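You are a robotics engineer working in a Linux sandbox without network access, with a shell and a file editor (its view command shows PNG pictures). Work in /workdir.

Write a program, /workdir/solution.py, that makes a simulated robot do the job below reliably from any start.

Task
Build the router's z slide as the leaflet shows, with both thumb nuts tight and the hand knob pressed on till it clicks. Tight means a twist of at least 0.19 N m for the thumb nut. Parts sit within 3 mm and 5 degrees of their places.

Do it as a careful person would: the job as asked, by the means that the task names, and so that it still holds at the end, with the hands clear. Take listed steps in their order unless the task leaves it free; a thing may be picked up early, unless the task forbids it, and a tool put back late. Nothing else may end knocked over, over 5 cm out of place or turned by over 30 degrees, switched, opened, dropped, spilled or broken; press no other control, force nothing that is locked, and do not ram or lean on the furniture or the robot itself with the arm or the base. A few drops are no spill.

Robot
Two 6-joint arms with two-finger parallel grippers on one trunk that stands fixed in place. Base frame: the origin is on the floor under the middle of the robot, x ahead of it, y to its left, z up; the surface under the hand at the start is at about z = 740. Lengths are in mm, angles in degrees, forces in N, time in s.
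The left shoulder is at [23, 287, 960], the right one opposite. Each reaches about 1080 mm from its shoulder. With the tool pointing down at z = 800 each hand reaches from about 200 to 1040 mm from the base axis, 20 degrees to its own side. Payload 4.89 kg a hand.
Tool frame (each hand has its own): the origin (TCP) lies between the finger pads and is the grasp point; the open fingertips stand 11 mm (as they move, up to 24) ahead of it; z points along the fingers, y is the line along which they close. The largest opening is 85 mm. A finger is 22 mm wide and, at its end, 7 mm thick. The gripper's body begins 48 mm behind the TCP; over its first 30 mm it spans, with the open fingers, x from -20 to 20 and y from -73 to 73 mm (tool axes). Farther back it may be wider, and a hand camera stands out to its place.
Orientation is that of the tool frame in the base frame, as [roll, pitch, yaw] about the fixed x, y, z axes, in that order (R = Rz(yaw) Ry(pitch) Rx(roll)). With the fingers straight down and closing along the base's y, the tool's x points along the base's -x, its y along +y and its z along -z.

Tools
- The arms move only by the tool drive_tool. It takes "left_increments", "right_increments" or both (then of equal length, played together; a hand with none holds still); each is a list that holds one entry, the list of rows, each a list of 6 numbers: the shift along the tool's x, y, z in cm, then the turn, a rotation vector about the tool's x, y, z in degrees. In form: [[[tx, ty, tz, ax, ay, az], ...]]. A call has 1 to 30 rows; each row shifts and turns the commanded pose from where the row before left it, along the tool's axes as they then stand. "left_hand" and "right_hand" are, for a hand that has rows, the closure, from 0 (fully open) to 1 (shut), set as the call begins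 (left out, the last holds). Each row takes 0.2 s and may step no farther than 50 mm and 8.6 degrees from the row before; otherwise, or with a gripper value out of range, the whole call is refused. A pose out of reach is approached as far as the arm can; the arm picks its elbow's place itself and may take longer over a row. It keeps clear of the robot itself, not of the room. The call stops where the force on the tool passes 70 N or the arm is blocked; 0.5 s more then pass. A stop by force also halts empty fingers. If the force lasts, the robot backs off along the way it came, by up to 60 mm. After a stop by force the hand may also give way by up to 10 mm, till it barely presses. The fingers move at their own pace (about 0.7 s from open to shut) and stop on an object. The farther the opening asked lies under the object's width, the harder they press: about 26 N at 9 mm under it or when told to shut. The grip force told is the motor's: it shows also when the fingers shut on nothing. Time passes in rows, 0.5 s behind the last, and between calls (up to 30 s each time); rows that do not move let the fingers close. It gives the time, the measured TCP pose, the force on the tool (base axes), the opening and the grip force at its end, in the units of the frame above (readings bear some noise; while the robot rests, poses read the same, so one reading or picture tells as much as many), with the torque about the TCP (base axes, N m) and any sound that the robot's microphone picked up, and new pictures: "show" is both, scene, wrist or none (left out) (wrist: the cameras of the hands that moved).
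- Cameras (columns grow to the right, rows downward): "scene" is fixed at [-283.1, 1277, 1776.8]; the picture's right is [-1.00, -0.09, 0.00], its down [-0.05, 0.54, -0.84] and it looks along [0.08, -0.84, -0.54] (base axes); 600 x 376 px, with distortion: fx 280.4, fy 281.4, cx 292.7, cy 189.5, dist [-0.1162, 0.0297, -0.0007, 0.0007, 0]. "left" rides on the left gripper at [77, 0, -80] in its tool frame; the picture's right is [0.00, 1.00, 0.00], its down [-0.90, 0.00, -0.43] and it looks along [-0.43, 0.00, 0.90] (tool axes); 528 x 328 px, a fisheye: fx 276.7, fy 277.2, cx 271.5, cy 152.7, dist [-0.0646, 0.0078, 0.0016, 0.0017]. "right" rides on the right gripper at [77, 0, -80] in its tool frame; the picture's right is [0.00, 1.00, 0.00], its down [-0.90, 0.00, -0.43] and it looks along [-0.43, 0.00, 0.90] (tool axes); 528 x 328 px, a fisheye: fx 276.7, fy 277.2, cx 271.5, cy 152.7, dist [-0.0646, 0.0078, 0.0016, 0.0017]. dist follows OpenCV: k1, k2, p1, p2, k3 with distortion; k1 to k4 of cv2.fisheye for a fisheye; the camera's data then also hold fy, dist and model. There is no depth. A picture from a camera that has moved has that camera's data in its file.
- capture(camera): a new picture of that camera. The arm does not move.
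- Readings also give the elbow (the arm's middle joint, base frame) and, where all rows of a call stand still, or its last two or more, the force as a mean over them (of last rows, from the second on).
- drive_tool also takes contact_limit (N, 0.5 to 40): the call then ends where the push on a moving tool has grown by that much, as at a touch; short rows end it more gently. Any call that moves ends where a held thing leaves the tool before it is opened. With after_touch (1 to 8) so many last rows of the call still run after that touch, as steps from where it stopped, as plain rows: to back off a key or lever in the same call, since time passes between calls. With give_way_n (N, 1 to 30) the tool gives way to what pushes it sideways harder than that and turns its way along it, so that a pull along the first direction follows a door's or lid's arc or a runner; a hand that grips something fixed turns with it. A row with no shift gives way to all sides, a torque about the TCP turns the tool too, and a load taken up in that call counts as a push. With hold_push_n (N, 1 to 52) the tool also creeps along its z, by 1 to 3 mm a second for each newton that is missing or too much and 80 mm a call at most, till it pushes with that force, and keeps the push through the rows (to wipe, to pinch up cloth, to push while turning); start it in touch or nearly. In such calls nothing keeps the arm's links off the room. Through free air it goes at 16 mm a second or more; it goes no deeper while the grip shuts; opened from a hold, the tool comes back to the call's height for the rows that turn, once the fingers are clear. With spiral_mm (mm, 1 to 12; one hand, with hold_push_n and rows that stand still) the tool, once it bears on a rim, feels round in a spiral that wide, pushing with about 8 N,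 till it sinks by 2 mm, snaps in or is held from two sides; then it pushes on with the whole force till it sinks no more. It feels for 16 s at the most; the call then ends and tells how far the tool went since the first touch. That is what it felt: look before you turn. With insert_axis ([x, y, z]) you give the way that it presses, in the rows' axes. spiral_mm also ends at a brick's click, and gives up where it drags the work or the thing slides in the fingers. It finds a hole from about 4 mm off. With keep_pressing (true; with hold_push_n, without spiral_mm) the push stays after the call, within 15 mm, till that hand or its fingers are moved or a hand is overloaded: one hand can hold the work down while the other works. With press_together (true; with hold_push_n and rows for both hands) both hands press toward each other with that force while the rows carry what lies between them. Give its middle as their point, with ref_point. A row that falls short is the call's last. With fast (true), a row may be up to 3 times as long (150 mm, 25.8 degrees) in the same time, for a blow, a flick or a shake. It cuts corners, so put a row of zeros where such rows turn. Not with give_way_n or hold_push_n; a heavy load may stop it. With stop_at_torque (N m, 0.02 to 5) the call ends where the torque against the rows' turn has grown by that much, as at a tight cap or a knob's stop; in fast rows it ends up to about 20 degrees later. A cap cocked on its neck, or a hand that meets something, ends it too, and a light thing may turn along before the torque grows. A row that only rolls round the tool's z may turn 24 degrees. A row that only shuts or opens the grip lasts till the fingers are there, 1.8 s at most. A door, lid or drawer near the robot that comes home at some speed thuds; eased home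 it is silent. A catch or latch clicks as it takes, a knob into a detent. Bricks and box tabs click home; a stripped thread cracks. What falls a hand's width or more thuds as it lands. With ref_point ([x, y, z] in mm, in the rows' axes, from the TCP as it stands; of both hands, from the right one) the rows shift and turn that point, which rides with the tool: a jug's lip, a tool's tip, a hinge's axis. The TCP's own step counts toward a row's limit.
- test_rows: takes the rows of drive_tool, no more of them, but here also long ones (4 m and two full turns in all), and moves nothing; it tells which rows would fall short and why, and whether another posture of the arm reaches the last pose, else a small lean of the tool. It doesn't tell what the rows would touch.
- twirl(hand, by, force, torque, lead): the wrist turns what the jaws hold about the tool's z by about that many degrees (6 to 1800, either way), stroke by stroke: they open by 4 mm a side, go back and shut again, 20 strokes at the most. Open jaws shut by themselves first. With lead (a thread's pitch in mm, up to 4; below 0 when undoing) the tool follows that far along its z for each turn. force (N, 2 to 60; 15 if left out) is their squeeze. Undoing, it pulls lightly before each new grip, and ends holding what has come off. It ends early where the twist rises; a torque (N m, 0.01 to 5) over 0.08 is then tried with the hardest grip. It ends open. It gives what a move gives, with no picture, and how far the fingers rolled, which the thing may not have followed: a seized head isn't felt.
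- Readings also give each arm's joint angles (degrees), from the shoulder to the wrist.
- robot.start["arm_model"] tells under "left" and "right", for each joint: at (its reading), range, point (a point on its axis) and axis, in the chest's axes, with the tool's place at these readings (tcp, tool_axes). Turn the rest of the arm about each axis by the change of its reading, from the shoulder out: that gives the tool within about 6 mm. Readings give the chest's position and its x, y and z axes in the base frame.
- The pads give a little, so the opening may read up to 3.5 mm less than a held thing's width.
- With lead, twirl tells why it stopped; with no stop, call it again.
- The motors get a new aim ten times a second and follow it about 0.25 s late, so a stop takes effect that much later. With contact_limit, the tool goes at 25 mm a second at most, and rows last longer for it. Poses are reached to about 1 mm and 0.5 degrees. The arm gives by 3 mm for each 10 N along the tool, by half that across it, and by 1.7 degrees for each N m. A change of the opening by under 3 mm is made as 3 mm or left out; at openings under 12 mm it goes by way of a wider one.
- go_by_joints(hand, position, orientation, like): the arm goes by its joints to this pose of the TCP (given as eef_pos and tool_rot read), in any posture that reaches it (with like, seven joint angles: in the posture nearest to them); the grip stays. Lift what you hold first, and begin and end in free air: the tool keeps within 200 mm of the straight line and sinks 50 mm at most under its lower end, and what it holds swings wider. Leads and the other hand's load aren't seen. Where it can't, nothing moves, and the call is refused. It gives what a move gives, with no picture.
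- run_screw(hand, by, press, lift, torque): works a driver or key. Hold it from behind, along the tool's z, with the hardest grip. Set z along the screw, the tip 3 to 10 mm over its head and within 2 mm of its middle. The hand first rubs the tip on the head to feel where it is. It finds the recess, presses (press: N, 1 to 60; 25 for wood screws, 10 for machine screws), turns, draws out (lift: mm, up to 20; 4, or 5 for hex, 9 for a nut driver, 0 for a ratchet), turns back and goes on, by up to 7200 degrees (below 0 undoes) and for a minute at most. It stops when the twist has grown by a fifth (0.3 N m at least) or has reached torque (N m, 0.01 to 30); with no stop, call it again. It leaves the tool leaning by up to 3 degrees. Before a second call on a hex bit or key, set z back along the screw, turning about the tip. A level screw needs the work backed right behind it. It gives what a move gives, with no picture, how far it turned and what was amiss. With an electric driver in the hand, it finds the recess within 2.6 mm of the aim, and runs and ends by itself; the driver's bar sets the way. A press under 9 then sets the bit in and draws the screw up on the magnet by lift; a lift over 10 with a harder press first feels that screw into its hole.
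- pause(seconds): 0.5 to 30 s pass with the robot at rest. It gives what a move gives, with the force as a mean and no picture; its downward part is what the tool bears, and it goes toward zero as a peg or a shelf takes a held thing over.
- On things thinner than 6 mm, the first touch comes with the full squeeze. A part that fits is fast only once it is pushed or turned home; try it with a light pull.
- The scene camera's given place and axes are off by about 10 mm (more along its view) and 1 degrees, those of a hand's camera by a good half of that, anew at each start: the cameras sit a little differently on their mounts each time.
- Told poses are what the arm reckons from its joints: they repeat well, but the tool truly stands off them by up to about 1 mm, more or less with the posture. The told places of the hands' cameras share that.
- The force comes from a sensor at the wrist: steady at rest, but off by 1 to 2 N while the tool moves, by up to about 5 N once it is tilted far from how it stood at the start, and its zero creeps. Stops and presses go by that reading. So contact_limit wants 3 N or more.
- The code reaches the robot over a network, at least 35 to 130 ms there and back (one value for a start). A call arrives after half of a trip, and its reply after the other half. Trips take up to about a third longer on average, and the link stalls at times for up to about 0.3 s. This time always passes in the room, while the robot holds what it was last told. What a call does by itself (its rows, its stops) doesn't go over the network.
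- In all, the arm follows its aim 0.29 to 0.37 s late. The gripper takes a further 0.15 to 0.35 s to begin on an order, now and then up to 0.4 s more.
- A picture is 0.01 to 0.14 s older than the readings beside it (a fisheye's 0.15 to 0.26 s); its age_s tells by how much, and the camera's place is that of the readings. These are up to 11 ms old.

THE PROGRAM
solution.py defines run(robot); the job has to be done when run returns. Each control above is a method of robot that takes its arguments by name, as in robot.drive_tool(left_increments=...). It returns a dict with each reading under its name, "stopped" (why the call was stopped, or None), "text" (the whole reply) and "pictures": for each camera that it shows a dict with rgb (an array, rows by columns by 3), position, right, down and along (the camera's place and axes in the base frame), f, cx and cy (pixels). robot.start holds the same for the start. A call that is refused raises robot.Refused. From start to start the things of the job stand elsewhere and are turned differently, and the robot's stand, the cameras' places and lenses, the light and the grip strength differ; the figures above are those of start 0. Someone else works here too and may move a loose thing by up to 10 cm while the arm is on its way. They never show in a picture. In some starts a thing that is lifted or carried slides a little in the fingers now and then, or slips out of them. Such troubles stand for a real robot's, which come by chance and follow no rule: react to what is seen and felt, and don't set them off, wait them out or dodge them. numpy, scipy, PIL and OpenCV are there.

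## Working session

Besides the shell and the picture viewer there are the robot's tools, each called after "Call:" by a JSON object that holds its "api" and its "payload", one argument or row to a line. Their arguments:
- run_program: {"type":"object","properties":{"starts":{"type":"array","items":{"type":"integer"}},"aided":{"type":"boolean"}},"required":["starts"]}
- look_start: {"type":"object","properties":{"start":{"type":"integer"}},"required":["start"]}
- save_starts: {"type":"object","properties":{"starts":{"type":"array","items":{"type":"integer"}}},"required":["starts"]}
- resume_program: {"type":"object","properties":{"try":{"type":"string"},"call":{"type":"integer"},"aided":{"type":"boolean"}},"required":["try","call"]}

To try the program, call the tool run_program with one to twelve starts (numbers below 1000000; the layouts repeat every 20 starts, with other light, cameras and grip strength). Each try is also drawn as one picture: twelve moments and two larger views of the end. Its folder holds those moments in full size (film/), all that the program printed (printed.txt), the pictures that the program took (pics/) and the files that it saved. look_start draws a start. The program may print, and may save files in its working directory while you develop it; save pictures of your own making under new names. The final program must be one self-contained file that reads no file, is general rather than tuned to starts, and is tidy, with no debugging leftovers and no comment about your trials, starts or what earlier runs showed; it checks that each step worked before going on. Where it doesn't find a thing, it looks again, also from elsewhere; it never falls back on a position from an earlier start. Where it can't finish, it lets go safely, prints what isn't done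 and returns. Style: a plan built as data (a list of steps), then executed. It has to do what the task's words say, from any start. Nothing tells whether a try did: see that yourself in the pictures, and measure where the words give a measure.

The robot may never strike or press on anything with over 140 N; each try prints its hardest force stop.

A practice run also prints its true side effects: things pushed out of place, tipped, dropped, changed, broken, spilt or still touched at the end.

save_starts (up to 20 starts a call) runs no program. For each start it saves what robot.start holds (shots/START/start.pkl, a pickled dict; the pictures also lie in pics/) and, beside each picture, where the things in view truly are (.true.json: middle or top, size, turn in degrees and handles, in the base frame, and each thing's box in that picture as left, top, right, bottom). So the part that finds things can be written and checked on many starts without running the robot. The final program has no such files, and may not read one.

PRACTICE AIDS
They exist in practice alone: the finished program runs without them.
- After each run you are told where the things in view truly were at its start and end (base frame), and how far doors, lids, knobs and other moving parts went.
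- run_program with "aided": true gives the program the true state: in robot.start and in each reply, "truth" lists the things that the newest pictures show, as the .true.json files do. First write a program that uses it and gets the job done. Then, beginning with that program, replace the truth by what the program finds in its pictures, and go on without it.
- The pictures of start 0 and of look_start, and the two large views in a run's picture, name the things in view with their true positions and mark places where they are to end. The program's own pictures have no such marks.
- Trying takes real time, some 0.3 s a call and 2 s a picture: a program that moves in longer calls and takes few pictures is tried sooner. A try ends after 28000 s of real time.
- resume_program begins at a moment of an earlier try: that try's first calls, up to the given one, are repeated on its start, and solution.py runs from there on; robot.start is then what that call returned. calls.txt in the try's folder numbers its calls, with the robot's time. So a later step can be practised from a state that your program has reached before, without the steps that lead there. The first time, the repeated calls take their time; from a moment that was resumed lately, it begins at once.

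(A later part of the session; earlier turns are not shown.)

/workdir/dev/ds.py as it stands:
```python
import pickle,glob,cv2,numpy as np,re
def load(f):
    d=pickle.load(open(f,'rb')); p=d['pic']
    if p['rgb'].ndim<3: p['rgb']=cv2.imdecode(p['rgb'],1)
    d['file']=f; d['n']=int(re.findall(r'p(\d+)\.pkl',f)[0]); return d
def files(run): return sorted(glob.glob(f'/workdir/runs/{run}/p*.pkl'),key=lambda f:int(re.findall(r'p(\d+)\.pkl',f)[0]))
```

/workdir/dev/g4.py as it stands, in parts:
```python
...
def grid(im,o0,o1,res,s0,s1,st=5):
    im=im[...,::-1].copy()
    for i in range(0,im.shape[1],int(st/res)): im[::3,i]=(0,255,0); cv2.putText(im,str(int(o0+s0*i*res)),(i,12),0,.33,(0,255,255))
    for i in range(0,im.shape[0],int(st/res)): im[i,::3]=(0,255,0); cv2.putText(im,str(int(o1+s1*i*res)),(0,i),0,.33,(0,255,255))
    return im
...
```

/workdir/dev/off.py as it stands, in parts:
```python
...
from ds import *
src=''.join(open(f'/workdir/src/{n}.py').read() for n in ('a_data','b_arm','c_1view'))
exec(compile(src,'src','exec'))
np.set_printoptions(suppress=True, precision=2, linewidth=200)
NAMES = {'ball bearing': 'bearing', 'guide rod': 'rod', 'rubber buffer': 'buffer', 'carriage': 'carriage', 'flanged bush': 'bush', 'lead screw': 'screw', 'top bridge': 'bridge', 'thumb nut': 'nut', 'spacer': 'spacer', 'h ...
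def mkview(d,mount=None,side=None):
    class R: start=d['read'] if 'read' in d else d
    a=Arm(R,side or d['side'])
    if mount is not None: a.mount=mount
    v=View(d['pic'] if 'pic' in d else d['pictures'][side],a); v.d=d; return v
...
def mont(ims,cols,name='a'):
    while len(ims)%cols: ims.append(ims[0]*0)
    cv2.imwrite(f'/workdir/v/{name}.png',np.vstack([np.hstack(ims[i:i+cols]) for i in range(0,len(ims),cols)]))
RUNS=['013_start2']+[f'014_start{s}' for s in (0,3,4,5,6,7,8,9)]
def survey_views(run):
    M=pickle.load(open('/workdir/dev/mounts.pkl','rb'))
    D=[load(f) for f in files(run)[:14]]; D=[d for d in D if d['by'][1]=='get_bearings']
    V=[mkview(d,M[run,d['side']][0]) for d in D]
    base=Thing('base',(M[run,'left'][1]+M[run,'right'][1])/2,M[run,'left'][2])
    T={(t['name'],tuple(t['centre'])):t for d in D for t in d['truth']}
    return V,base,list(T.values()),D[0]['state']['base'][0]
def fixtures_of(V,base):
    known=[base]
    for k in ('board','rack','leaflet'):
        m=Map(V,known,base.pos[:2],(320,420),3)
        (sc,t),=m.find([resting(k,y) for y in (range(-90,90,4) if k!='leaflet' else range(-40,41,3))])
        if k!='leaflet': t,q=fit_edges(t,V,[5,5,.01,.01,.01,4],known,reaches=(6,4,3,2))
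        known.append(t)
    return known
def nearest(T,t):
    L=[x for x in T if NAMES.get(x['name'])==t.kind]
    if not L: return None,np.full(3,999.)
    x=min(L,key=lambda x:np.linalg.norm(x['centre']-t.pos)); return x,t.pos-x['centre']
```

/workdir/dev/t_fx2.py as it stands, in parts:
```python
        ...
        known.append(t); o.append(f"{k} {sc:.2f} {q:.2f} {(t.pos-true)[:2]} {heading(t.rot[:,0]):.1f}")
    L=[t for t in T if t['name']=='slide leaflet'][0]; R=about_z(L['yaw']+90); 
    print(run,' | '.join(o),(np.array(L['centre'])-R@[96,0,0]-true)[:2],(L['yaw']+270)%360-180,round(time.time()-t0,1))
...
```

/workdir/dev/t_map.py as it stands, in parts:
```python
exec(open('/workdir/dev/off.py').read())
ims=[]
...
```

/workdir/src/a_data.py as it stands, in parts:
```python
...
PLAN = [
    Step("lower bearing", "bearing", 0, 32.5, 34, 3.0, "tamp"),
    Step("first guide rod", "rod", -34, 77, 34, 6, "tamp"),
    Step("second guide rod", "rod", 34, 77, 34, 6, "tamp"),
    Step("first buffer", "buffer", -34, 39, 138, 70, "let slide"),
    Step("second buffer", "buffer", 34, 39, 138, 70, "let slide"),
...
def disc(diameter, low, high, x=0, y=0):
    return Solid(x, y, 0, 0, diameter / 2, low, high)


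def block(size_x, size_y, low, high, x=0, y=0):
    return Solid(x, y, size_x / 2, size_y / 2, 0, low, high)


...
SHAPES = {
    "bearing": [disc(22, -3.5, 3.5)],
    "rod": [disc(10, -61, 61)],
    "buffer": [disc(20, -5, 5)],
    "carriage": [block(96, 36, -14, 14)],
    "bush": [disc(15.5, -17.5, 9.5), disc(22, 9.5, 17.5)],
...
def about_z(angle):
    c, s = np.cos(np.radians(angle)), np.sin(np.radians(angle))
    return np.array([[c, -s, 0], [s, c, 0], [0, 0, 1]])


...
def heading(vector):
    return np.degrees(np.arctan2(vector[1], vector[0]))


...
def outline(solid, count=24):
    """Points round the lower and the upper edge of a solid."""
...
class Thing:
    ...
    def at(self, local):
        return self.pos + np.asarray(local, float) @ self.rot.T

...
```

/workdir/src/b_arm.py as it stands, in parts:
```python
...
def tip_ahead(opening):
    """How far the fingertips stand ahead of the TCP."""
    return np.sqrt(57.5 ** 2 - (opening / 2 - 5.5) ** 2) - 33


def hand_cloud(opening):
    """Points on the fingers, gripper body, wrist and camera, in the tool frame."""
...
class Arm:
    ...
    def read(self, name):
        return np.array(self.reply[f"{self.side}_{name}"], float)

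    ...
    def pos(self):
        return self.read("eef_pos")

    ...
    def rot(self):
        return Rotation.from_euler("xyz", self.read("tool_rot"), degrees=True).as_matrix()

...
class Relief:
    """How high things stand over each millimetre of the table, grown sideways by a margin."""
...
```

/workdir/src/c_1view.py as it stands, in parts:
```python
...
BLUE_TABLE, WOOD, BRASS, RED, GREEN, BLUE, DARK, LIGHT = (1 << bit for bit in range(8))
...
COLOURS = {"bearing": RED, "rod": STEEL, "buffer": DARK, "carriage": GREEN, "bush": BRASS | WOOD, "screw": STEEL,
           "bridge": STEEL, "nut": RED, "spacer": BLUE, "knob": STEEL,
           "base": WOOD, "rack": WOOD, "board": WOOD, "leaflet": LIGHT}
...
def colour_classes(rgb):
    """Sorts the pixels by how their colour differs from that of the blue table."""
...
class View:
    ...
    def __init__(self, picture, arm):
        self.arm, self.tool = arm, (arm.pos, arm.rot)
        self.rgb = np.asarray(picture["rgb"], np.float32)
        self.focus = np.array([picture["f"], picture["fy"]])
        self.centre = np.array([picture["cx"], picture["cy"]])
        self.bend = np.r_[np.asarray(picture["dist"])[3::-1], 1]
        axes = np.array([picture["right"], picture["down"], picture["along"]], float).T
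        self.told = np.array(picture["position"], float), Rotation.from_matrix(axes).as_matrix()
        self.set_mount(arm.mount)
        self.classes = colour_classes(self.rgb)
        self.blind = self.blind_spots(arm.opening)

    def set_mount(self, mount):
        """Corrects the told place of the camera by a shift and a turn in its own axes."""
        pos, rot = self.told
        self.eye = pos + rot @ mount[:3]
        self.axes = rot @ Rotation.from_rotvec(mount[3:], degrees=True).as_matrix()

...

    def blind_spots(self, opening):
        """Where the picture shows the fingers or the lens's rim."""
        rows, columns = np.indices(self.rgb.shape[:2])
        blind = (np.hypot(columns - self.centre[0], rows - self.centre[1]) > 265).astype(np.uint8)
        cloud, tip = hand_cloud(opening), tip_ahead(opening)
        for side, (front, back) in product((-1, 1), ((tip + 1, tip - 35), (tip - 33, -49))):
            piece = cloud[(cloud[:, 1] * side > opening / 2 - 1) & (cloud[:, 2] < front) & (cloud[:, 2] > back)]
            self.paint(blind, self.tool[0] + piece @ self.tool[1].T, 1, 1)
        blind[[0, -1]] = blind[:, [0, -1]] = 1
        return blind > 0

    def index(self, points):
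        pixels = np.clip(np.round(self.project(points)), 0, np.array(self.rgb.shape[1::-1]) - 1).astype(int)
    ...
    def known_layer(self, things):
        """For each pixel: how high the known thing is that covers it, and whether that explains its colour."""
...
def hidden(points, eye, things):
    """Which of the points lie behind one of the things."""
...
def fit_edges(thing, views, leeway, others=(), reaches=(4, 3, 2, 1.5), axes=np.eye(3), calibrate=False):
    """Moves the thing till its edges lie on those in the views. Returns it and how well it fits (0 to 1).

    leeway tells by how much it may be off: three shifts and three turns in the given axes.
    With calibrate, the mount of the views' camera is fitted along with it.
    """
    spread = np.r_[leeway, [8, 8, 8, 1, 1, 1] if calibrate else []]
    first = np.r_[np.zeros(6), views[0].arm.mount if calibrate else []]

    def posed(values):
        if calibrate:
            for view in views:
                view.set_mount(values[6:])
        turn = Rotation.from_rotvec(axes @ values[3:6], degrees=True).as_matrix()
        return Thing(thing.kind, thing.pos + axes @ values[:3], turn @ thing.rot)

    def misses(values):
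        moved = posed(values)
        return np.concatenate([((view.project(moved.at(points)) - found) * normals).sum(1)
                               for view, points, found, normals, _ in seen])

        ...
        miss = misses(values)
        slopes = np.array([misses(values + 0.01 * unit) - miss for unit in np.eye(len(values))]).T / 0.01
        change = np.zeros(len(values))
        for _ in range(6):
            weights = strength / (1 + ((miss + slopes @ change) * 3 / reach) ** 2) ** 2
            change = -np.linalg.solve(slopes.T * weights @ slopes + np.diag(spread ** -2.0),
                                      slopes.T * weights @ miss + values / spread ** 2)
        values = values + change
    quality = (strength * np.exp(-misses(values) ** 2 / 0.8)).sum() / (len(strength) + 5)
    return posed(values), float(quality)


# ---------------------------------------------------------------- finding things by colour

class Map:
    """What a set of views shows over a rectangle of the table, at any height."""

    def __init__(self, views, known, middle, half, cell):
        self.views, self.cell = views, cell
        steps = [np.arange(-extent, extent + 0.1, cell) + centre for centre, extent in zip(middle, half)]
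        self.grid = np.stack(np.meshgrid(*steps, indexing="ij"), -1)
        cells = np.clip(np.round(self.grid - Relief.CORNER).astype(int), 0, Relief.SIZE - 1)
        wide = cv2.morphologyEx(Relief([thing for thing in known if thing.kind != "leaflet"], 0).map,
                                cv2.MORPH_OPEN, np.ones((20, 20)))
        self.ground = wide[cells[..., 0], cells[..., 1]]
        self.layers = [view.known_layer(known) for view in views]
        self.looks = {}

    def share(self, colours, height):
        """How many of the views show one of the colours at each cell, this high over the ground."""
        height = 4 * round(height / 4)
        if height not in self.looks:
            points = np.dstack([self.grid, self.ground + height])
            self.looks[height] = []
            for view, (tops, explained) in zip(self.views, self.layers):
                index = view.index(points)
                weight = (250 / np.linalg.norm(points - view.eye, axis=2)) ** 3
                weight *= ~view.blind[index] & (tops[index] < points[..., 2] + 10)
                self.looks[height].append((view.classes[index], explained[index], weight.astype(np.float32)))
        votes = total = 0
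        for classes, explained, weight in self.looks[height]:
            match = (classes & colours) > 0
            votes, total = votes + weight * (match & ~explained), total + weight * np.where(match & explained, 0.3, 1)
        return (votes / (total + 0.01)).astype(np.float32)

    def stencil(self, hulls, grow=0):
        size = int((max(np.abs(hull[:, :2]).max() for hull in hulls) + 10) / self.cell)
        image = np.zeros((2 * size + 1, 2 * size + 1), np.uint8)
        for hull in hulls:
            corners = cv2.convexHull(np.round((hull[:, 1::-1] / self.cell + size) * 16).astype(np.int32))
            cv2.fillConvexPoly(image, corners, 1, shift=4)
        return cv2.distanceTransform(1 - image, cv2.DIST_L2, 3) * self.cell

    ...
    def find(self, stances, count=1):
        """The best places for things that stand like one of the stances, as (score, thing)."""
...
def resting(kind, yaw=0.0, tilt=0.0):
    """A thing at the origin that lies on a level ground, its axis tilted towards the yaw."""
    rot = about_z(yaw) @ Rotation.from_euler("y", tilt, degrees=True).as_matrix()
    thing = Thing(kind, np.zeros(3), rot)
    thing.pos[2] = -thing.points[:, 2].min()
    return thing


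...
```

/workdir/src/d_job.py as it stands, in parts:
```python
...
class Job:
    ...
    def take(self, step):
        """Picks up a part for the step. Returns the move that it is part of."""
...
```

View /workdir/v/a.png

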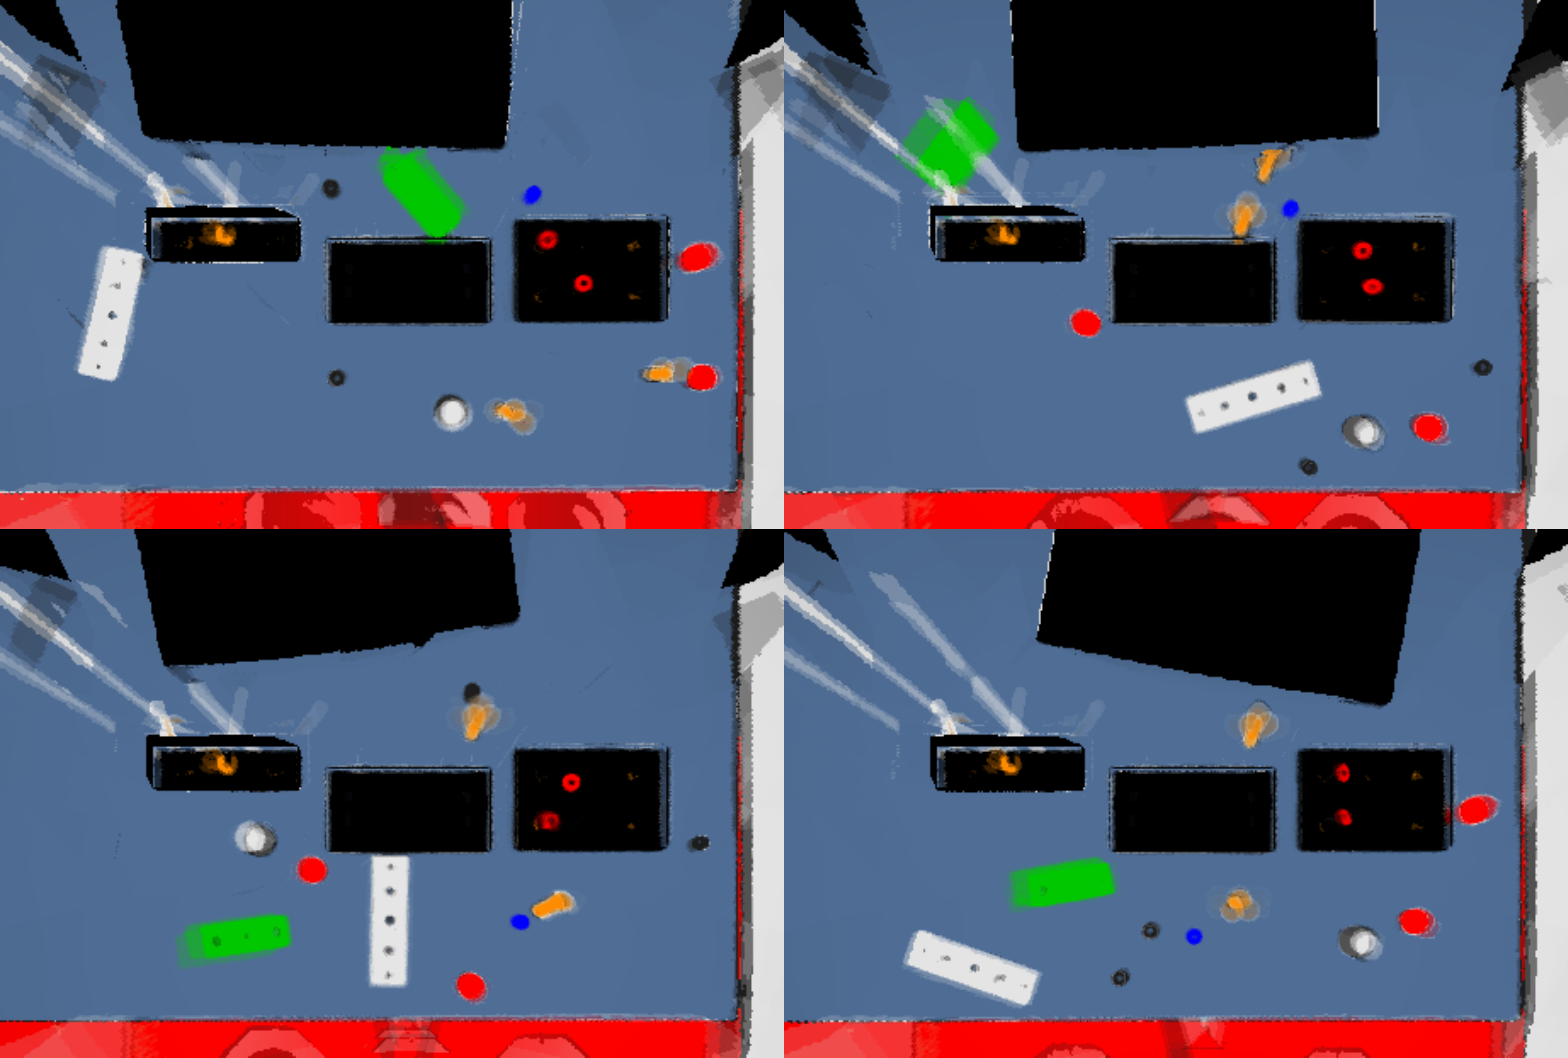

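```bash
cd /workdir && cat > dev/t_fix.py <<'E'
exec(open('/workdir/dev/off.py').read())
import json
ims=[]
for s in range(20):
    d=pickle.load(open(f'/workdir/shots/{s}/start.pkl','rb')); t0=time.time()
    V=[mkview(d,side=c) for c in ('left','right')]
    TT=[t for c in ('left','right','scene') for t in json.load(open(f'/workdir/shots/{s}/pics/000_{c}.true.json'))['things']]
    T=[t for t in TT if t['name']=='lead screw'][0]
    b=np.array(T['centre'][:2])-[50,215]; known=[]; o=[]
    for k in ('board','base','rack','leaflet'):
        m=Map(V,known,(750,50),(420,520),4)
        (sc,t),=m.find([resting(k,y) for y in (range(-90,90,6) if k!='leaflet' else range(-40,41,4))],1); known.append(t)
        o.append(f"{k} {sc:.2f} {(t.pos[:2]-b).round()} {heading(t.rot[:,0]):.0f}")
    L=[t for t in TT if t['name']=='slide leaflet'][0]; R=about_z(L['yaw']+90)
    print(s,b,' | '.join(o),((np.array(L['centre'])-R@[104,0,0])[:2]-b).round(),round((L['yaw']+270)%360-180),V[0].tool[0].round(),V[1].tool[0].round(), [(NAMES[t['name']],t['tilt']) for t in {x['name']+str(x['centre']):x for x in TT}.values() if t['name'] in NAMES and t['tilt']>2])
    if s in (0,3,8): ims+=[v.rgb.astype(np.uint8)[::-1,::-1,::-1] for v in V]
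mont(ims,2)
E
python3 dev/t_fix.py | tr -s ' ' | sed 's/\. / /g; s/\.\]/]/g'
```

```text
Traceback (most recent call last):
  File "/workdir/dev/t_fix.py", line 14, in <module>
    L=[t for t in TT if t['name']=='slide leaflet'][0]; R=about_z(L['yaw']+90)
      ~~~~~~~~~~~~~~~~~~~~~~~~~~~~~~~~~~~~~~~~~~~~~^^^
IndexError: list index out of range
```

View /workdir/v/a.png

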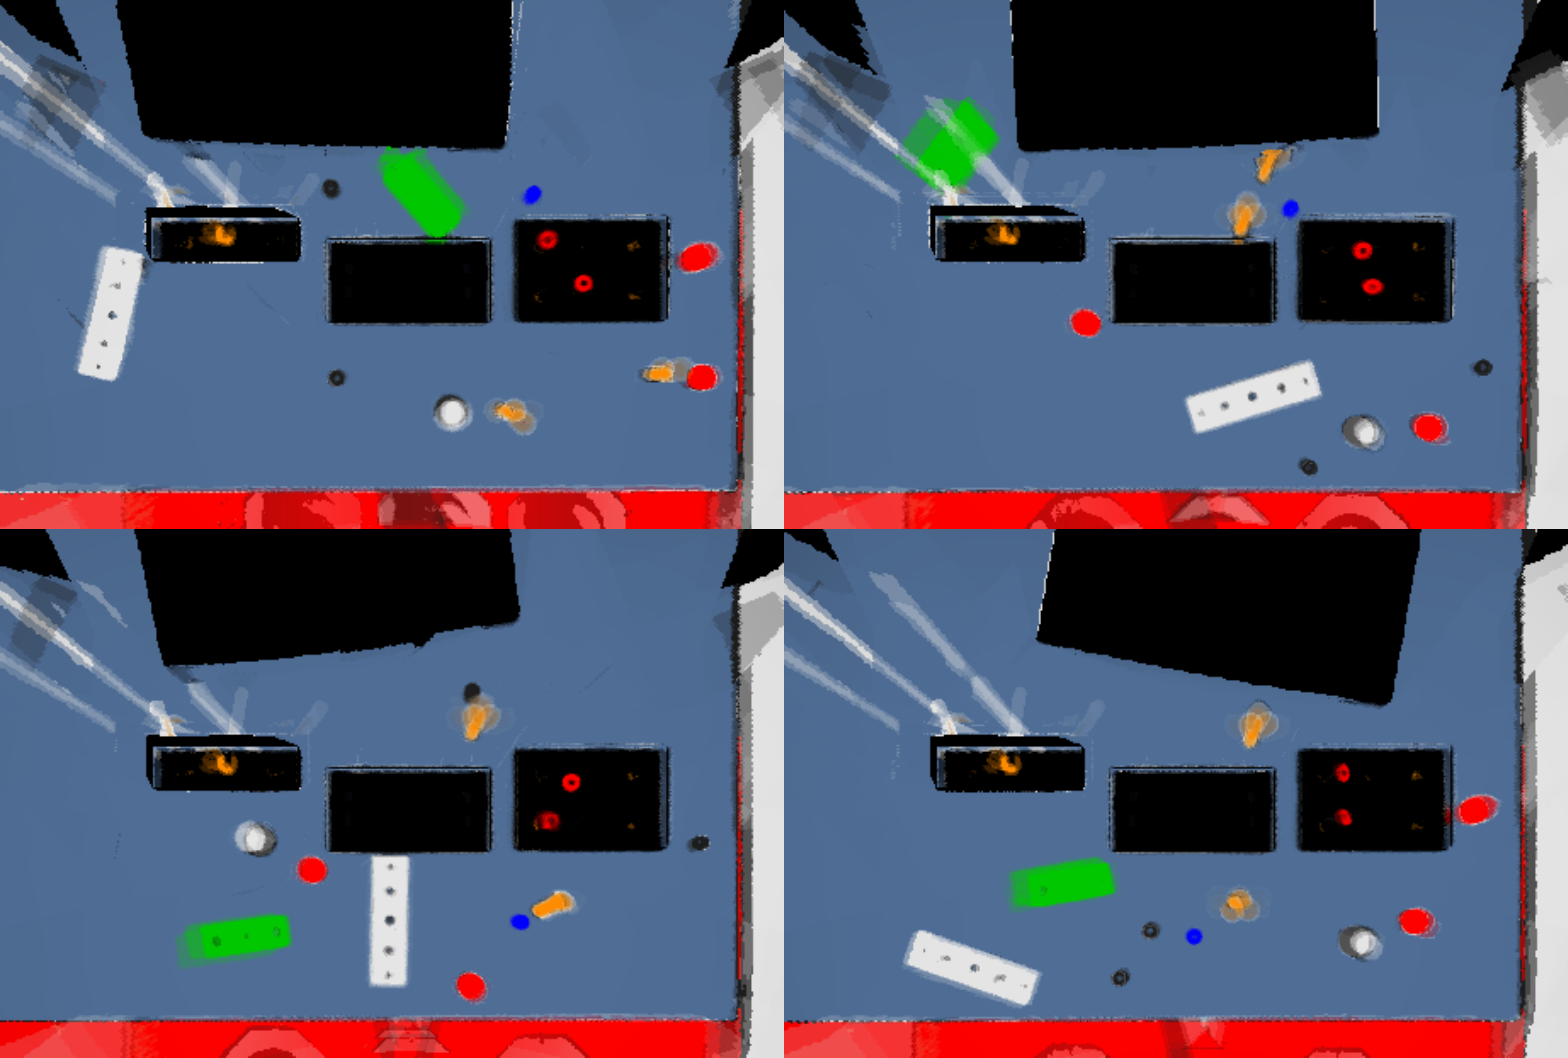

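```bash
cd /workdir && python3 - <<'E'
s=open('dev/t_fix.py').read()
s=s.replace("L=[t for t in TT if t['name']=='slide leaflet'][0]","L=([t for t in TT if 'leaflet' in t['name'] and t.get('centre',[0,999])[1]<b[1]+300]+[dict(yaw=0,centre=[0,0,0])])[0]")
open('dev/t_fix.py','w').write(s)
E
python3 dev/t_fix.py | tr -s ' ' | sed 's/\. / /g; s/\.\]/]/g'
```

```text
0 [795 0] board 0.76 [ 15 -210] 0 | base 0.36 [3 2] 0 | rack 0.66 [-49 546] -90 | leaflet 0.62 [183 102] 12 [-795 -104] 90 [ 541 146 1146] [ 597 -306 1108] [('bearing', 19)]
1 [595 0] board 0.74 [ 23 -218] 0 | base 0.59 [ 3 -6] 0 | rack 0.78 [ 47 206] 0 | leaflet 0.65 [167 -34] 12 [162 -26] 10 [ 609 196 1061] [ 556 -261 1120] []
2 [695 0] board 0.76 [ 19 -214] 0 | base 0.55 [ 3 -2] 0 | rack 0.64 [-45 546] -90 | leaflet 0.52 [ 435 -266] 0 [-695 -104] 90 [ 512 229 1146] [ 614 -298 1100] [('bearing', 15)]
3 [795 50] board 0.80 [ 15 -220] 0 | base 0.50 [-1 0] 0 | rack 0.49 [ 47 220] 0 | leaflet 0.75 [155 -28] -8 [-795 -154] 90 [ 618 237 1118] [ 531 -178 1122] [('bearing', 24), ('bearing', 28)]
4 [645 150] board 0.77 [ 17 -220] 0 | base 0.54 [ 5 -8] 0 | rack 0.49 [ 45 216] 0 | leaflet 0.58 [421 208] 0 [193 -75] -3 [ 530 419 1090] [ 613 -110 1068] [('bearing', 24)]
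5 [745 0] board 0.73 [ 13 -218] 0 | base 0.48 [ -3 -14] 0 | rack 0.58 [-51 546] -90 | leaflet 0.65 [189 106] 8 [-745 -104] 90 [ 541 145 1112] [ 650 -387 1096] [('bush', 83)]
6 [595 100] board 0.82 [ 19 -210] 0 | base 0.70 [7 2] 0 | rack 0.65 [ 51 218] 0 | leaflet 0.84 [167 110] -4 [159 99] -2 [ 600 253 1053] [ 525 -196 1100] []
7 [695 100] board 0.82 [ 11 -218] 0 | base 0.49 [ 3 -6] 0 | rack 0.51 [ 39 210] 0 | leaflet 0.67 [159 -14] 0 [-695 -204] 90 [ 536 284 1076] [ 539 -152 1103] [('bearing', 19)]
8 [745 0] board 0.80 [ 13 -218] 0 | base 0.46 [ 1 -6] 0 | rack 0.49 [ 45 202] 0 | leaflet 0.65 [177 106] -8 [-745 -104] 90 [ 580 196 1110] [ 467 -309 1155] []
9 [745 100] board 0.79 [ 9 -214] 0 | base 0.45 [ 1 -2] 0 | rack 0.47 [ 29 202] 0 | leaflet 0.83 [169 14] 4 [-745 -204] 90 [ 530 183 1111] [ 579 -180 1093] [('bearing', 26)]
10 [845 100] board 0.60 [ 17 -210] 0 | base 0.28 [9 2] -6 | rack 0.47 [ 33 206] 0 | leaflet 0.39 [141 -78] -4 [-845 -204] 90 [ 493 266 1099] [ 629 -319 1064] []
11 [745 50] board 0.77 [ 9 -224] 0 | base 0.50 [-7 -8] 0 | rack 0.49 [ 25 196] 0 | leaflet 0.64 [201 -52] 4 [-745 -154] 90 [ 539 155 1073] [ 589 -308 1118] [('bearing', 25)]
12 [595 0] board 0.80 [ 7 -214] 0 | base 0.58 [-1 -6] 0 | rack 0.53 [ 35 210] 0 | leaflet 0.67 [203 -10] 4 [-595 -104] 90 [ 520 208 1053] [ 498 -258 1135] []
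13 [745 0] board 0.73 [ 25 -214] 0 | base 0.50 [9 2] 0 | rack 0.50 [-59 546] -90 | leaflet 0.70 [193 -2] -4 [-745 -104] 90 [ 540 151 1100] [ 558 -300 1146] []
14 [695 100] board 0.65 [ 11 -222] 0 | base 0.65 [7 2] 0 | rack 0.51 [ 51 222] 0 | leaflet 0.52 [159 146] 12 [156 92] 13 [ 660 231 1073] [ 585 -304 1064] []
15 [745 100] board 0.72 [ -3 -210] 0 | base 0.42 [-3 2] 0 | rack 0.56 [ 33 218] 0 | leaflet 0.38 [-363 -550] -4 [-745 -204] 90 [ 568 344 1076] [ 535 -164 1134] [('bearing', 15)]
16 [695 0] board 0.83 [ 15 -218] 0 | base 0.64 [-1 -2] 0 | rack 0.58 [-57 546] -90 | leaflet 0.66 [419 370] 0 [-695 -104] 90 [ 594 264 1156] [ 621 -250 1101] [('bearing', 17), ('bearing', 24)]
17 [695 50] board 0.79 [ 7 -216] 0 | base 0.47 [-1 -4] 0 | rack 0.53 [ 31 216] 0 | leaflet 0.71 [ 159 -100] -4 [-695 -154] 90 [ 519 212 1127] [ 514 -224 1090] []
18 [795 0] board 0.82 [ 23 -214] 0 | base 0.41 [7 2] 0 | rack 0.56 [-45 546] -90 | leaflet 0.70 [187 74] 16 [-795 -104] 90 [ 546 130 1130] [ 614 -396 1084] []
19 [745 50] board 0.70 [ 21 -208] 0 | base 0.45 [1 8] 0 | rack 0.47 [ 29 220] 0 | leaflet 0.67 [197 40] 0 [-745 -154] 90 [ 542 145 1072] [ 574 -260 1120] [('bearing', 17)]
```

```bash
cd /workdir && python3 - <<'E'
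exec(open('dev/off.py').read())
import json
for run in RUNS:
    D=[load(f) for f in files(run)[:12]]; true=D[0]['state']['base'][0]
    T={(t['name'],tuple(t['centre'])):t for d in D for t in d['truth']}
    print(run,[(t['name'],(t['centre']-true).round().tolist(),t['size'],t['yaw']) for t in T.values() if t['name'] not in NAMES and t['name']!='slide leaflet'][:3])
ext=[]
for s in range(20):
    TT=[t for c in ('left','right','scene') for t in json.load(open(f'/workdir/shots/{s}/pics/000_{c}.true.json'))['things']]
    b=np.array([t for t in TT if t['name']=='lead screw'][0]['centre'][:2])-[50,215]
    ext+=[(s,NAMES[t['name']],*(t['centre'][:2]-b).round().tolist()) for t in {x['name']+str(x['centre']):x for x in TT}.values() if t['name'] in NAMES and t['centre'][1]-b[1]>300]
print(ext)
E
```

```text
Traceback (most recent call last):
  File "<stdin>", line 6, in <module>
KeyError: 'size'
```

```bash
cd /workdir && python3 - <<'E'
exec(open('dev/off.py').read())
import json
for run in RUNS:
    D=[load(f) for f in files(run)[:12]]; true=D[0]['state']['base'][0]
    T={(t['name'],tuple(t['centre'])):t for d in D for t in d['truth']}
    print(run,[(t['name'],(t['centre']-true).round().tolist(),t['yaw']) for t in T.values() if t['name'] not in NAMES and t['name']!='slide leaflet'][:3])
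print([t for t in T.values() if t['name'] not in NAMES])
ext=[]
for s in range(20):
    TT=[t for c in ('left','right','scene') for t in json.load(open(f'/workdir/shots/{s}/pics/000_{c}.true.json'))['things']]
    b=np.array([t for t in TT if t['name']=='lead screw'][0]['centre'][:2])-[50,215]
    ext+=[(s,NAMES[t['name']],*(t['centre'][:2]-b).round().tolist()) for t in {x['name']+str(x['centre']):x for x in TT}.values() if t['name'] in NAMES and t['centre'][1]-b[1]>300]
print(ext)
E
```

```text
Traceback (most recent call last):
  File "<stdin>", line 6, in <module>
KeyError: 'yaw'
```

```bash
cd /workdir && python3 - <<'E'
exec(open('dev/off.py').read())
import json
for run in RUNS:
    D=[load(f) for f in files(run)[:12]]; true=D[0]['state']['base'][0]
    T={(t['name'],tuple(t['centre'])):t for d in D for t in d['truth']}
    print(run,[(t['name'],(t['centre']-true).round().tolist()) for t in T.values() if t['name'] not in NAMES and t['name']!='slide leaflet'][:4])
print([t for t in T.values() if t['name'] not in NAMES])
ext=[]
for s in range(20):
    TT=[t for c in ('left','right','scene') for t in json.load(open(f'/workdir/shots/{s}/pics/000_{c}.true.json'))['things']]
    b=np.array([t for t in TT if t['name']=='lead screw'][0]['centre'][:2])-[50,215]
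    ext+=[(s,NAMES[t['name']],*(t['centre'][:2]-b).round().tolist()) for t in {x['name']+str(x['centre']):x for x in TT}.values() if t['name'] in NAMES and t['centre'][1]-b[1]>300]
print(ext)
E
```

```text
013_start2 [('flat box lid flap', [-25.0, 570.0, 1.0]), ('flat box right lid wing', [-127.0, 664.0, 1.0])]
014_start0 [('flat box lid flap', [-25.0, 570.0, 1.0]), ('flat box right lid wing', [-127.0, 664.0, 1.0])]
014_start3 [('flat box lid flap', [-25.0, 570.0, 1.0])]
014_start4 [('motor terminal', [-25.0, -749.0, 21.0]), ('flat box lid flap', [-25.0, 570.0, 1.0])]
014_start5 [('flat box lid flap', [-25.0, 570.0, 1.0]), ('flat box right lid wing', [-127.0, 664.0, 1.0])]
014_start6 [('motor terminal', [-25.0, -749.0, 21.0]), ('flat box lid flap', [-25.0, 570.0, 1.0])]
014_start7 [('motor terminal', [-25.0, -749.0, 21.0]), ('flat box lid flap', [-25.0, 570.0, 1.0])]
014_start8 [('flat box lid flap', [-25.0, 570.0, 1.0]), ('flat box right lid wing', [-127.0, 664.0, 1.0])]
014_start9 [('flat box lid flap', [-25.0, 570.0, 1.0]), ('motor terminal', [-25.0, -749.0, 21.0]), ('flat box right lid wing', [-127.0, 664.0, 1.0])]
[{'name': 'flat box lid flap', 'centre': [720.0, 670.0, 741.0], 'handles': [[720.0, 656.0, 741.0]], 'moves': 'turns', 'axis': [-1.0, 0.0, 0.0], 'pivot': [720.0, 691.0, 741.0], 'now': 0.0, 'shut_open': [90.0, 0.0]}, {'name': 'motor terminal', 'centre': [720.0, -649.0, 761.0], 'size': [23.0, 12.0, 22.0], 'yaw': -90.0, 'tilt': 0, 'foot_top_z': [750.0, 772.0]}, {'name': 'slide leaflet', 'centre': [1023.0, 128.0, 873.0], 'size': [420.0, 193.0, 265.0], 'yaw': -86.0, 'tilt': 0, 'foot_top_z': [740.0, 1005.0]}, {'name': 'flat box right lid wing', 'centre': [618.0, 764.0, 741.0], 'handles': [[603.0, 752.0, 741.0]], 'moves': 'turns', 'axis': [0.0, 1.0, 0.0], 'pivot':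 [638.0, 767.0, 741.0], 'now': 0.0, 'shut_open': [90.0, 0.0]}]
[(4, 'bridge', -140.0, 320.0), (6, 'bridge', -39.0, 347.0), (9, 'carriage', -106.0, 361.0), (12, 'carriage', -170.0, 304.0), (12, 'bridge', -22.0, 380.0)]
```

```bash
cd /workdir && python3 - <<'E'
s=open('src/c_1view.py').read()
head=s[:s.index('# ---------------------------------------------------------------- finding things by colour')]
head=head.replace('''        self.arm, self.tool = arm, (arm.pos, arm.rot)
''','''        self.arm, self.tool, self.opening = arm, (arm.pos, arm.rot), arm.opening
''').replace('''        self.set_mount(arm.mount)
        self.classes = colour_classes(self.rgb)
        self.blind = self.blind_spots(arm.opening)
''','''        self.classes = colour_classes(self.rgb)
        self.set_mount(arm.mount)
        self.find_blind_spots()
''').replace('''    def blind_spots(self, opening):
        """Where the picture shows the fingers or the lens's rim."""
''','''    def find_blind_spots(self):
        """Marks where the picture shows the fingers or the lens's rim."""
''').replace('''        cloud, tip = hand_cloud(opening), tip_ahead(opening)
''','''        cloud, tip = hand_cloud(self.opening), tip_ahead(self.opening)
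''').replace('''            piece = cloud[(cloud[:, 1] * side > opening / 2 - 1) & (cloud[:, 2] < front) & (cloud[:, 2] > back)]
''','''            piece = cloud[(cloud[:, 1] * side > self.opening / 2 - 1) & (cloud[:, 2] < front) & (cloud[:, 2] > back)]
''').replace('''        return blind > 0

''','''        self.blind = blind > 0

''').replace('''    With calibrate, the mount of the views' camera is fitted along with it.
    """
    spread = np.r_[leeway, [8, 8, 8, 1, 1, 1] if calibrate else []]
''','''    With calibrate, the mount of the views' camera is fitted along with it.
    """
    spread = np.r_[leeway, [8, 8, 12, 1, 1, 1] if calibrate else []] + 1e-3
''').replace('''    quality = (strength * np.exp(-misses(values) ** 2 / 0.8)).sum() / (len(strength) + 5)
    return posed(values), float(quality)
''','''    quality = (strength * np.exp(-misses(values) ** 2 / 0.8)).sum() / (len(strength) + 5)
    return posed(values), float(quality)


def colour_match(thing, views, others=()):
    """The share of the thing that has its colour in the views."""
    solids = [disc(15, -3.5, 3.5)] if thing.kind == "bearing" else [
        solid._replace(half_x=solid.half_x - 4, half_y=solid.half_y - 4, radius=0.75 * solid.radius)
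        for solid in SHAPES[thing.kind]]
    hits = []
    for view in views:
        side = np.sign((view.eye - thing.pos) @ thing.rot[:, 2])
        points = np.vstack([outline(solid) for solid in solids])
        if thing.kind == "bearing":
            points = points[points[:, 2] * side > 0]
        points = thing.at(points * [1, 1, 0.93])
        index = view.index(points[~hidden(points, view.eye, others)])
        hits += list((view.classes[index] & COLOURS[thing.kind] > 0)[~view.blind[index]])
    return sum(hits) / (len(hits) + 2)
''')
tail='''# ---------------------------------------------------------------- finding things by colour

FIXTURES = ("board", "base", "rack")
SYMMETRIC = ("bearing", "rod", "buffer", "spacer", "carriage")
TILT_WHEN_LYING = {"bush": 83, "screw": 94.5}


class Map:
    """What a set of views shows over a rectangle of the table, at any height."""

    def __init__(self, views, known, middle, half, cell):
        self.views, self.cell = views, cell
        steps = [np.arange(-extent, extent + 0.1, cell) + centre for centre, extent in zip(middle, half)]
        self.grid = np.stack(np.meshgrid(*steps, indexing="ij"), -1)
        cells = np.clip(np.round(self.grid - Relief.CORNER).astype(int), 0, Relief.SIZE - 1)
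        relief = Relief([thing for thing in known if thing.kind in FIXTURES or thing.fitted], 0)
        self.ground = cv2.morphologyEx(relief.map, cv2.MORPH_OPEN, np.ones((25, 25)))[cells[..., 0], cells[..., 1]]
        self.samples = {}
        self.layers = [view.known_layer(known) for view in views]

    def explain(self, thing):
        """Takes one more thing as known."""
        for view, (tops, explained) in zip(self.views, self.layers):
            more_tops, more_explained = view.known_layer([thing])
            np.maximum(tops, more_tops, out=tops)
            explained |= more_explained

    def share(self, colours, height):
        """How many of the views show one of the colours at each cell, this high over the ground."""
        height = 2 * self.cell * round(height / 2 / self.cell)
        if height not in self.samples:
            points = np.dstack([self.grid, self.ground + height])
            self.samples[height] = [(np.ravel_multi_index(view.index(points), view.blind.shape).astype(np.int32),
                                     np.float32(250 / np.linalg.norm(points - view.eye, axis=2)) ** 3)
                                    for view in self.views]
        votes = total = 0
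        for view, (tops, explained), (index, weight) in zip(self.views, self.layers, self.samples[height]):
            match = view.classes & colours > 0
            weight = weight * (~view.blind.take(index) & (tops.take(index) < self.ground + height + 10))
            votes = votes + weight * (match & ~explained).take(index)
            total = total + weight * np.where(match & explained, np.float32(0.3), np.float32(1)).take(index)
        return votes / (total + 0.01)

    def table_top(self):
        """The corners of the blue table top, as far as the map goes."""
        blue = cv2.erode((self.share(BLUE_TABLE, 0) > 0.7).astype(np.uint8), np.ones((7, 7)))
        return cv2.convexHull(self.grid[blue > 0].astype(np.float32))[:, 0]

    def distances(self, hulls, size):
        """How far each cell of a square lies from the hulls, which are told from its middle."""
        image = np.ones((2 * size + 1, 2 * size + 1), np.uint8)
        for hull in hulls:
            corners = cv2.convexHull(np.round((hull[:, 1::-1] / self.cell + size) * 16).astype(np.int32))
            cv2.fillConvexPoly(image, corners, 0, shift=4)
        return cv2.distanceTransform(image, cv2.DIST_L2, 3) * self.cell

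    def template(self, thing):
        """The height at which a thing shows best, and a kernel of where its colour is and is not."""
        widest = max(thing.hulls, key=lambda hull: np.ptp(hull[:, 0]) * np.ptp(hull[:, 1]))
        height, hulls = widest[:, 2].max() if thing.kind in FIXTURES else widest[:, 2].mean(), thing.hulls
        if thing.kind == "leaflet":
            height, hulls = 6, [thing.at(outline(block(16, 420, 0, 0, x=12)))]
        size = int((max(np.abs(hull[:, :2]).max() for hull in hulls) + 12) / self.cell)
        offsets = (np.moveaxis(np.indices((2 * size + 1,) * 2), 0, -1) - size) * self.cell
        away = self.distances(hulls, size)
        inside, around = away == 0, (away > 1.5) & (away < 8)
        if thing.kind == "bearing" and thing.tilt < 45:
            radius = np.linalg.norm(offsets, axis=2)
            height, inside, around = height + 3.5, np.abs(radius - 7.5) < 1.6, (radius < 3.5) | (np.abs(radius - 13) < 2)
        if thing.kind == "base":
            from_block = self.distances(hulls[1:2], size)
            inside, around = inside & (from_block > 8), around | (from_block == 0)
        if thing.kind == "leaflet":
            around = (away > 4) & (away < 20) & (offsets @ thing.rot[:2, 0] < 20)
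        return height, (inside / inside.sum() - around / around.sum()).astype(np.float32)

    def scores(self, stances, within):
        """How well a thing in each stance would explain the colours, at each cell within a polygon."""
        allowed = np.zeros(self.ground.shape, np.uint8)
        cv2.fillConvexPoly(allowed, np.round((within - self.grid[0, 0])[:, ::-1] / self.cell).astype(np.int32), 1)
        shares, scores = {}, []
        for stance in stances:
            height, kernel = self.template(stance)
            if round(height) not in shares:
                shares[round(height)] = self.share(COLOURS[stance.kind], height)
            scores.append(allowed * cv2.filter2D(shares[round(height)], -1, kernel, borderType=cv2.BORDER_REPLICATE))
        return np.array(scores)

    def placed(self, stance, scores):
        """The best of the scores, and the stance moved to its cell."""
        cell = np.unravel_index(scores.argmax(), scores.shape)
        return float(scores[cell]), Thing(stance.kind, stance.pos + np.r_[self.grid[cell], self.ground[cell]], stance.rot)

    def best(self, stances, within):
        scores = self.scores(stances, within)
        return max(map(self.placed, stances, scores), key=lambda found: found[0])

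    def candidates(self, stances, within, count, least=0.3):
        """The likeliest places of a thing; for each, its likeliest stances there."""
        scores = self.scores(stances, within)
        for _ in range(count):
            score, thing = self.placed(stances[0], scores.max(0))
            if score < least:
                return
            distance = np.linalg.norm(self.grid - thing.pos[:2], axis=2)
            near, best = distance < 9, {}
            for stance, layer in zip(stances, scores):
                found = self.placed(stance, layer * near)
                turn = heading(stance.rot[:, 2]) % 360 // 180 if 45 < stance.tilt < 135 else 0
                key = round(stance.tilt), round(stance.pos[2]), turn
                best[key] = max(best.get(key, found), found, key=lambda entry: entry[0])
            yield [thing for other, thing in best.values() if other > 0.6 * score]
            scores[:, distance < max(np.ptp(thing.points[:, :2], axis=0).max() / 2, 16)] = 0


def square(middle, half):
    return middle[:2] + np.array([[-1, -1], [1, -1], [1, 1], [-1, 1]]) * half


def resting(kind, yaw=0.0, tilt=0.0, lift=0.0):
    """A thing at the origin that lies on a level ground, its axis tilted towards the yaw."""
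    thing = Thing(kind, np.zeros(3), about_z(yaw) @ Rotation.from_euler("y", tilt, degrees=True).as_matrix())
    thing.pos[2] = lift - thing.points[:, 2].min()
    return thing


def stances(kind):
    """The ways in which a loose part can lie."""
    if kind in ("carriage", "bridge"):
        return [resting(kind, yaw) for yaw in range(0, 180, 6)]
    lying = [resting(kind, yaw, TILT_WHEN_LYING.get(kind, 90))
             for yaw in range(0, 180 if kind in SYMMETRIC else 360, 5 if kind in ("rod", "screw") else 30)]
    if kind == "screw":
        return lying
    if kind == "bearing":
        return [resting(kind, lift=lift) for lift in (0, 4, 8)] + lying
    return [resting(kind)] + [resting(kind, 0, 180)] * (kind not in SYMMETRIC) + lying
'''
open('src/c_1view.py','w').write(head+tail)
E
cat > src/c_2find.py <<'E'


# ---------------------------------------------------------------- telling what is where

RACK_HOLES = (-55, 0, 55)
HEIGHT_IN_RACK = {"rod": 69, "screw": 76}


def best_views(thing, views, others, count):
    """Those of the views that show the thing best."""
    points = thing.points[::7]

    def worth(view):
        seen = ~view.blind[view.index(points)] & ~hidden(points, view.eye, others)
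        return seen.mean() / np.linalg.norm(view.eye - thing.pos) ** 2

    return sorted(views, key=worth)[-count:]


def settle(guess, views, others):
    """Fits a part to the views, first as it would rest on a level ground. Returns its merit and the part."""
    others = [other for other in others if np.linalg.norm((other.pos - guess.pos)[:2]) < 260]
    views = best_views(guess, views, others, 4)
    spin = 0 if guess.is_round and guess.tilt % 180 < 1 else 15
    thing, quality = fit_edges(guess, views, [4, 4, 0.3, 0, 0, spin], others, (6, 4, 3, 2, 1.5))
    if guess.kind in ("bearing", "rod", "screw") or quality < 0.5:
        lean = 15 if guess.kind == "bearing" else 4
        leaning, better = fit_edges(thing, views, [2, 2, 2, lean, lean, spin], others, (3, 3, 2, 2, 1.5))
        if better > quality + 0.04:
            thing, quality = leaning, better
    return quality * colour_match(thing, views, others), thing


def in_rack(kind, rack, y):
    return Thing(kind, rack.at([0, y, HEIGHT_IN_RACK[kind]]), np.eye(3))
E
sed -i "s/'c_1view'))/'c_1view','c_2find'))/" dev/off.py
python3 - <<'E'
s=open('/workdir/dev/off.py').read()
s=s.replace("(sc,t),=m.find([resting(k,y) for y in (range(-90,90,4) if k!='leaflet' else range(-40,41,3))])","sc,t=m.best([resting(k,y) for y in (range(-90,90,4) if k!='leaflet' else range(-40,41,3))],square(base.pos,[280,300]))")
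open('/workdir/dev/off.py','w').write(s)
E
cat > dev/t_parts.py <<'E'
exec(open('/workdir/dev/off.py').read())
from collections import Counter
N=Counter(s.part for s in PLAN)
for run in RUNS[int(sys.argv[1])::2]:
    V,base,T,true=survey_views(run); known=fixtures_of(V,base); t0=time.time()
    m=Map(V,known,base.pos[:2]+[20,20],(310,460),2); o=[]; table=m.table_top()
    for k in ('screw','rod','carriage','bridge','knob','bush','nut','bearing','spacer','buffer'):
        C=[[in_rack(k,known[2],y)] for y in RACK_HOLES] if k in HEIGHT_IN_RACK else []
        C+=list(m.candidates(stances(k),table,N[k]+1))
        F=sorted([max((settle(g,V,known) for g in c),key=lambda x:x[0]) for c in C],key=lambda x:-x[0])
        o.append(k[:4]+' '+' '.join(f"{s:.2f}"[1:]+('' if np.linalg.norm(nearest(T,t)[1])>12 else f"({np.linalg.norm(nearest(T,t)[1]):.0f}{'' if abs(t.tilt-nearest(T,t)[0]['tilt'])<4 else ' T%d/%d'%(t.tilt,nearest(T,t)[0]['tilt'])})") for s,t in F[:N[k]+1]))
        for s,t in F[:N[k]]: known.append(t); m.explain(t)
    print(run[9:],'|'.join(o),round(time.time()-t0,1))
E
export OMP_NUM_THREADS=1 OPENBLAS_NUM_THREADS=1; (python3 dev/t_parts.py 0 & python3 dev/t_parts.py 1; wait)
```

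```text
0 scre .45 .33|rod .63(2) .58(3) .26|carr .63(2)|brid .61(1) .13|knob .64(2) .15|bush .61(2) .57(2) .32|nut .75(1) .68(1) .29|bear .58(1) .56(1 T0/19)|spac .54(1)|buff .62(2) .40(2) .08 9.3
4 scre .30 .26|rod .64(1) .52(0) .21|carr .72(0) .10|brid .16(9) .10|knob .62(1) .25|bush .71(1) .67(1) .27|nut .79(1) .76(1) .20|bear .58(1) .56(1 T19/24)|spac .73(1)|buff .67(1) .53(1) .05 8.9
6 scre .35 .19|rod .72(4) .52(2) .31|carr .18 .07|brid .33(9) .10|knob .64(2) .27|bush .72(1) .59(2) .22|nut .81(1) .73(1) .23|bear .68(1) .60(7 T9/0)|spac .62(1)|buff .68(3) .65(2) .07 9.1
8 scre .27 .25|rod .72(2) .66(3) .30|carr .74(1)|brid .69(2) .14|knob .65(2) .07|bush .72(1) .64(3) .34|nut .88(2) .77(2) .25|bear .69(1) .61(2)|spac .79(2)|buff .78(1) .65(1) .14 9.5
2 scre .32 .31|rod .57(2) .57(1) .38|carr .66(1)|brid .61(1) .13|knob .67(1) .13|bush .73(1) .61(1) .32|nut .81(1) .60(1) .23|bear .65(1) .50(3 T0/15)|spac .60(1)|buff .54(1) .53(1) .09 10.4
3 scre .40 .31|rod .73(2) .72(2) .25|carr .73(2) .11|brid .69(1) .17|knob .72(1) .11|bush .67(1) .61(2) .29|nut .85(1) .84(1) .22|bear .61(1) .55(2)|spac .74(1)|buff .63(1) .63(1) .07 8.9
5 scre .31 .25|rod .69(2) .61(2) .32|carr .72(2) .14|brid .72(1) .15|knob .66(2) .13|bush .64(2) .56(2) .30|nut .79(2) .70(2) .18|bear .63(1) .44(1)|spac .65(1)|buff .59(1) .54(1) .09 9.1
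7 scre .28 .23|rod .66(2) .62(2) .22|carr .15(10)|brid .53(1) .10|knob .64(1) .19|bush .60(1) .40(2) .30|nut .69(1) .63(2) .30|bear .56(1) .41(2 T0/19)|spac .42(3)|buff .65(1) .60(1) .07 10.2
9 scre .32 .28|rod .70(1) .55(2) .26|carr .81(2)|brid .79(1) .10|knob .69(1) .17|bush .71(1) .68(1) .22|nut .83(1) .79(1) .26|bear .63(1) .47(1 T14/26)|spac .83(1)|buff .73(0) .72(1) .37 9.9
```

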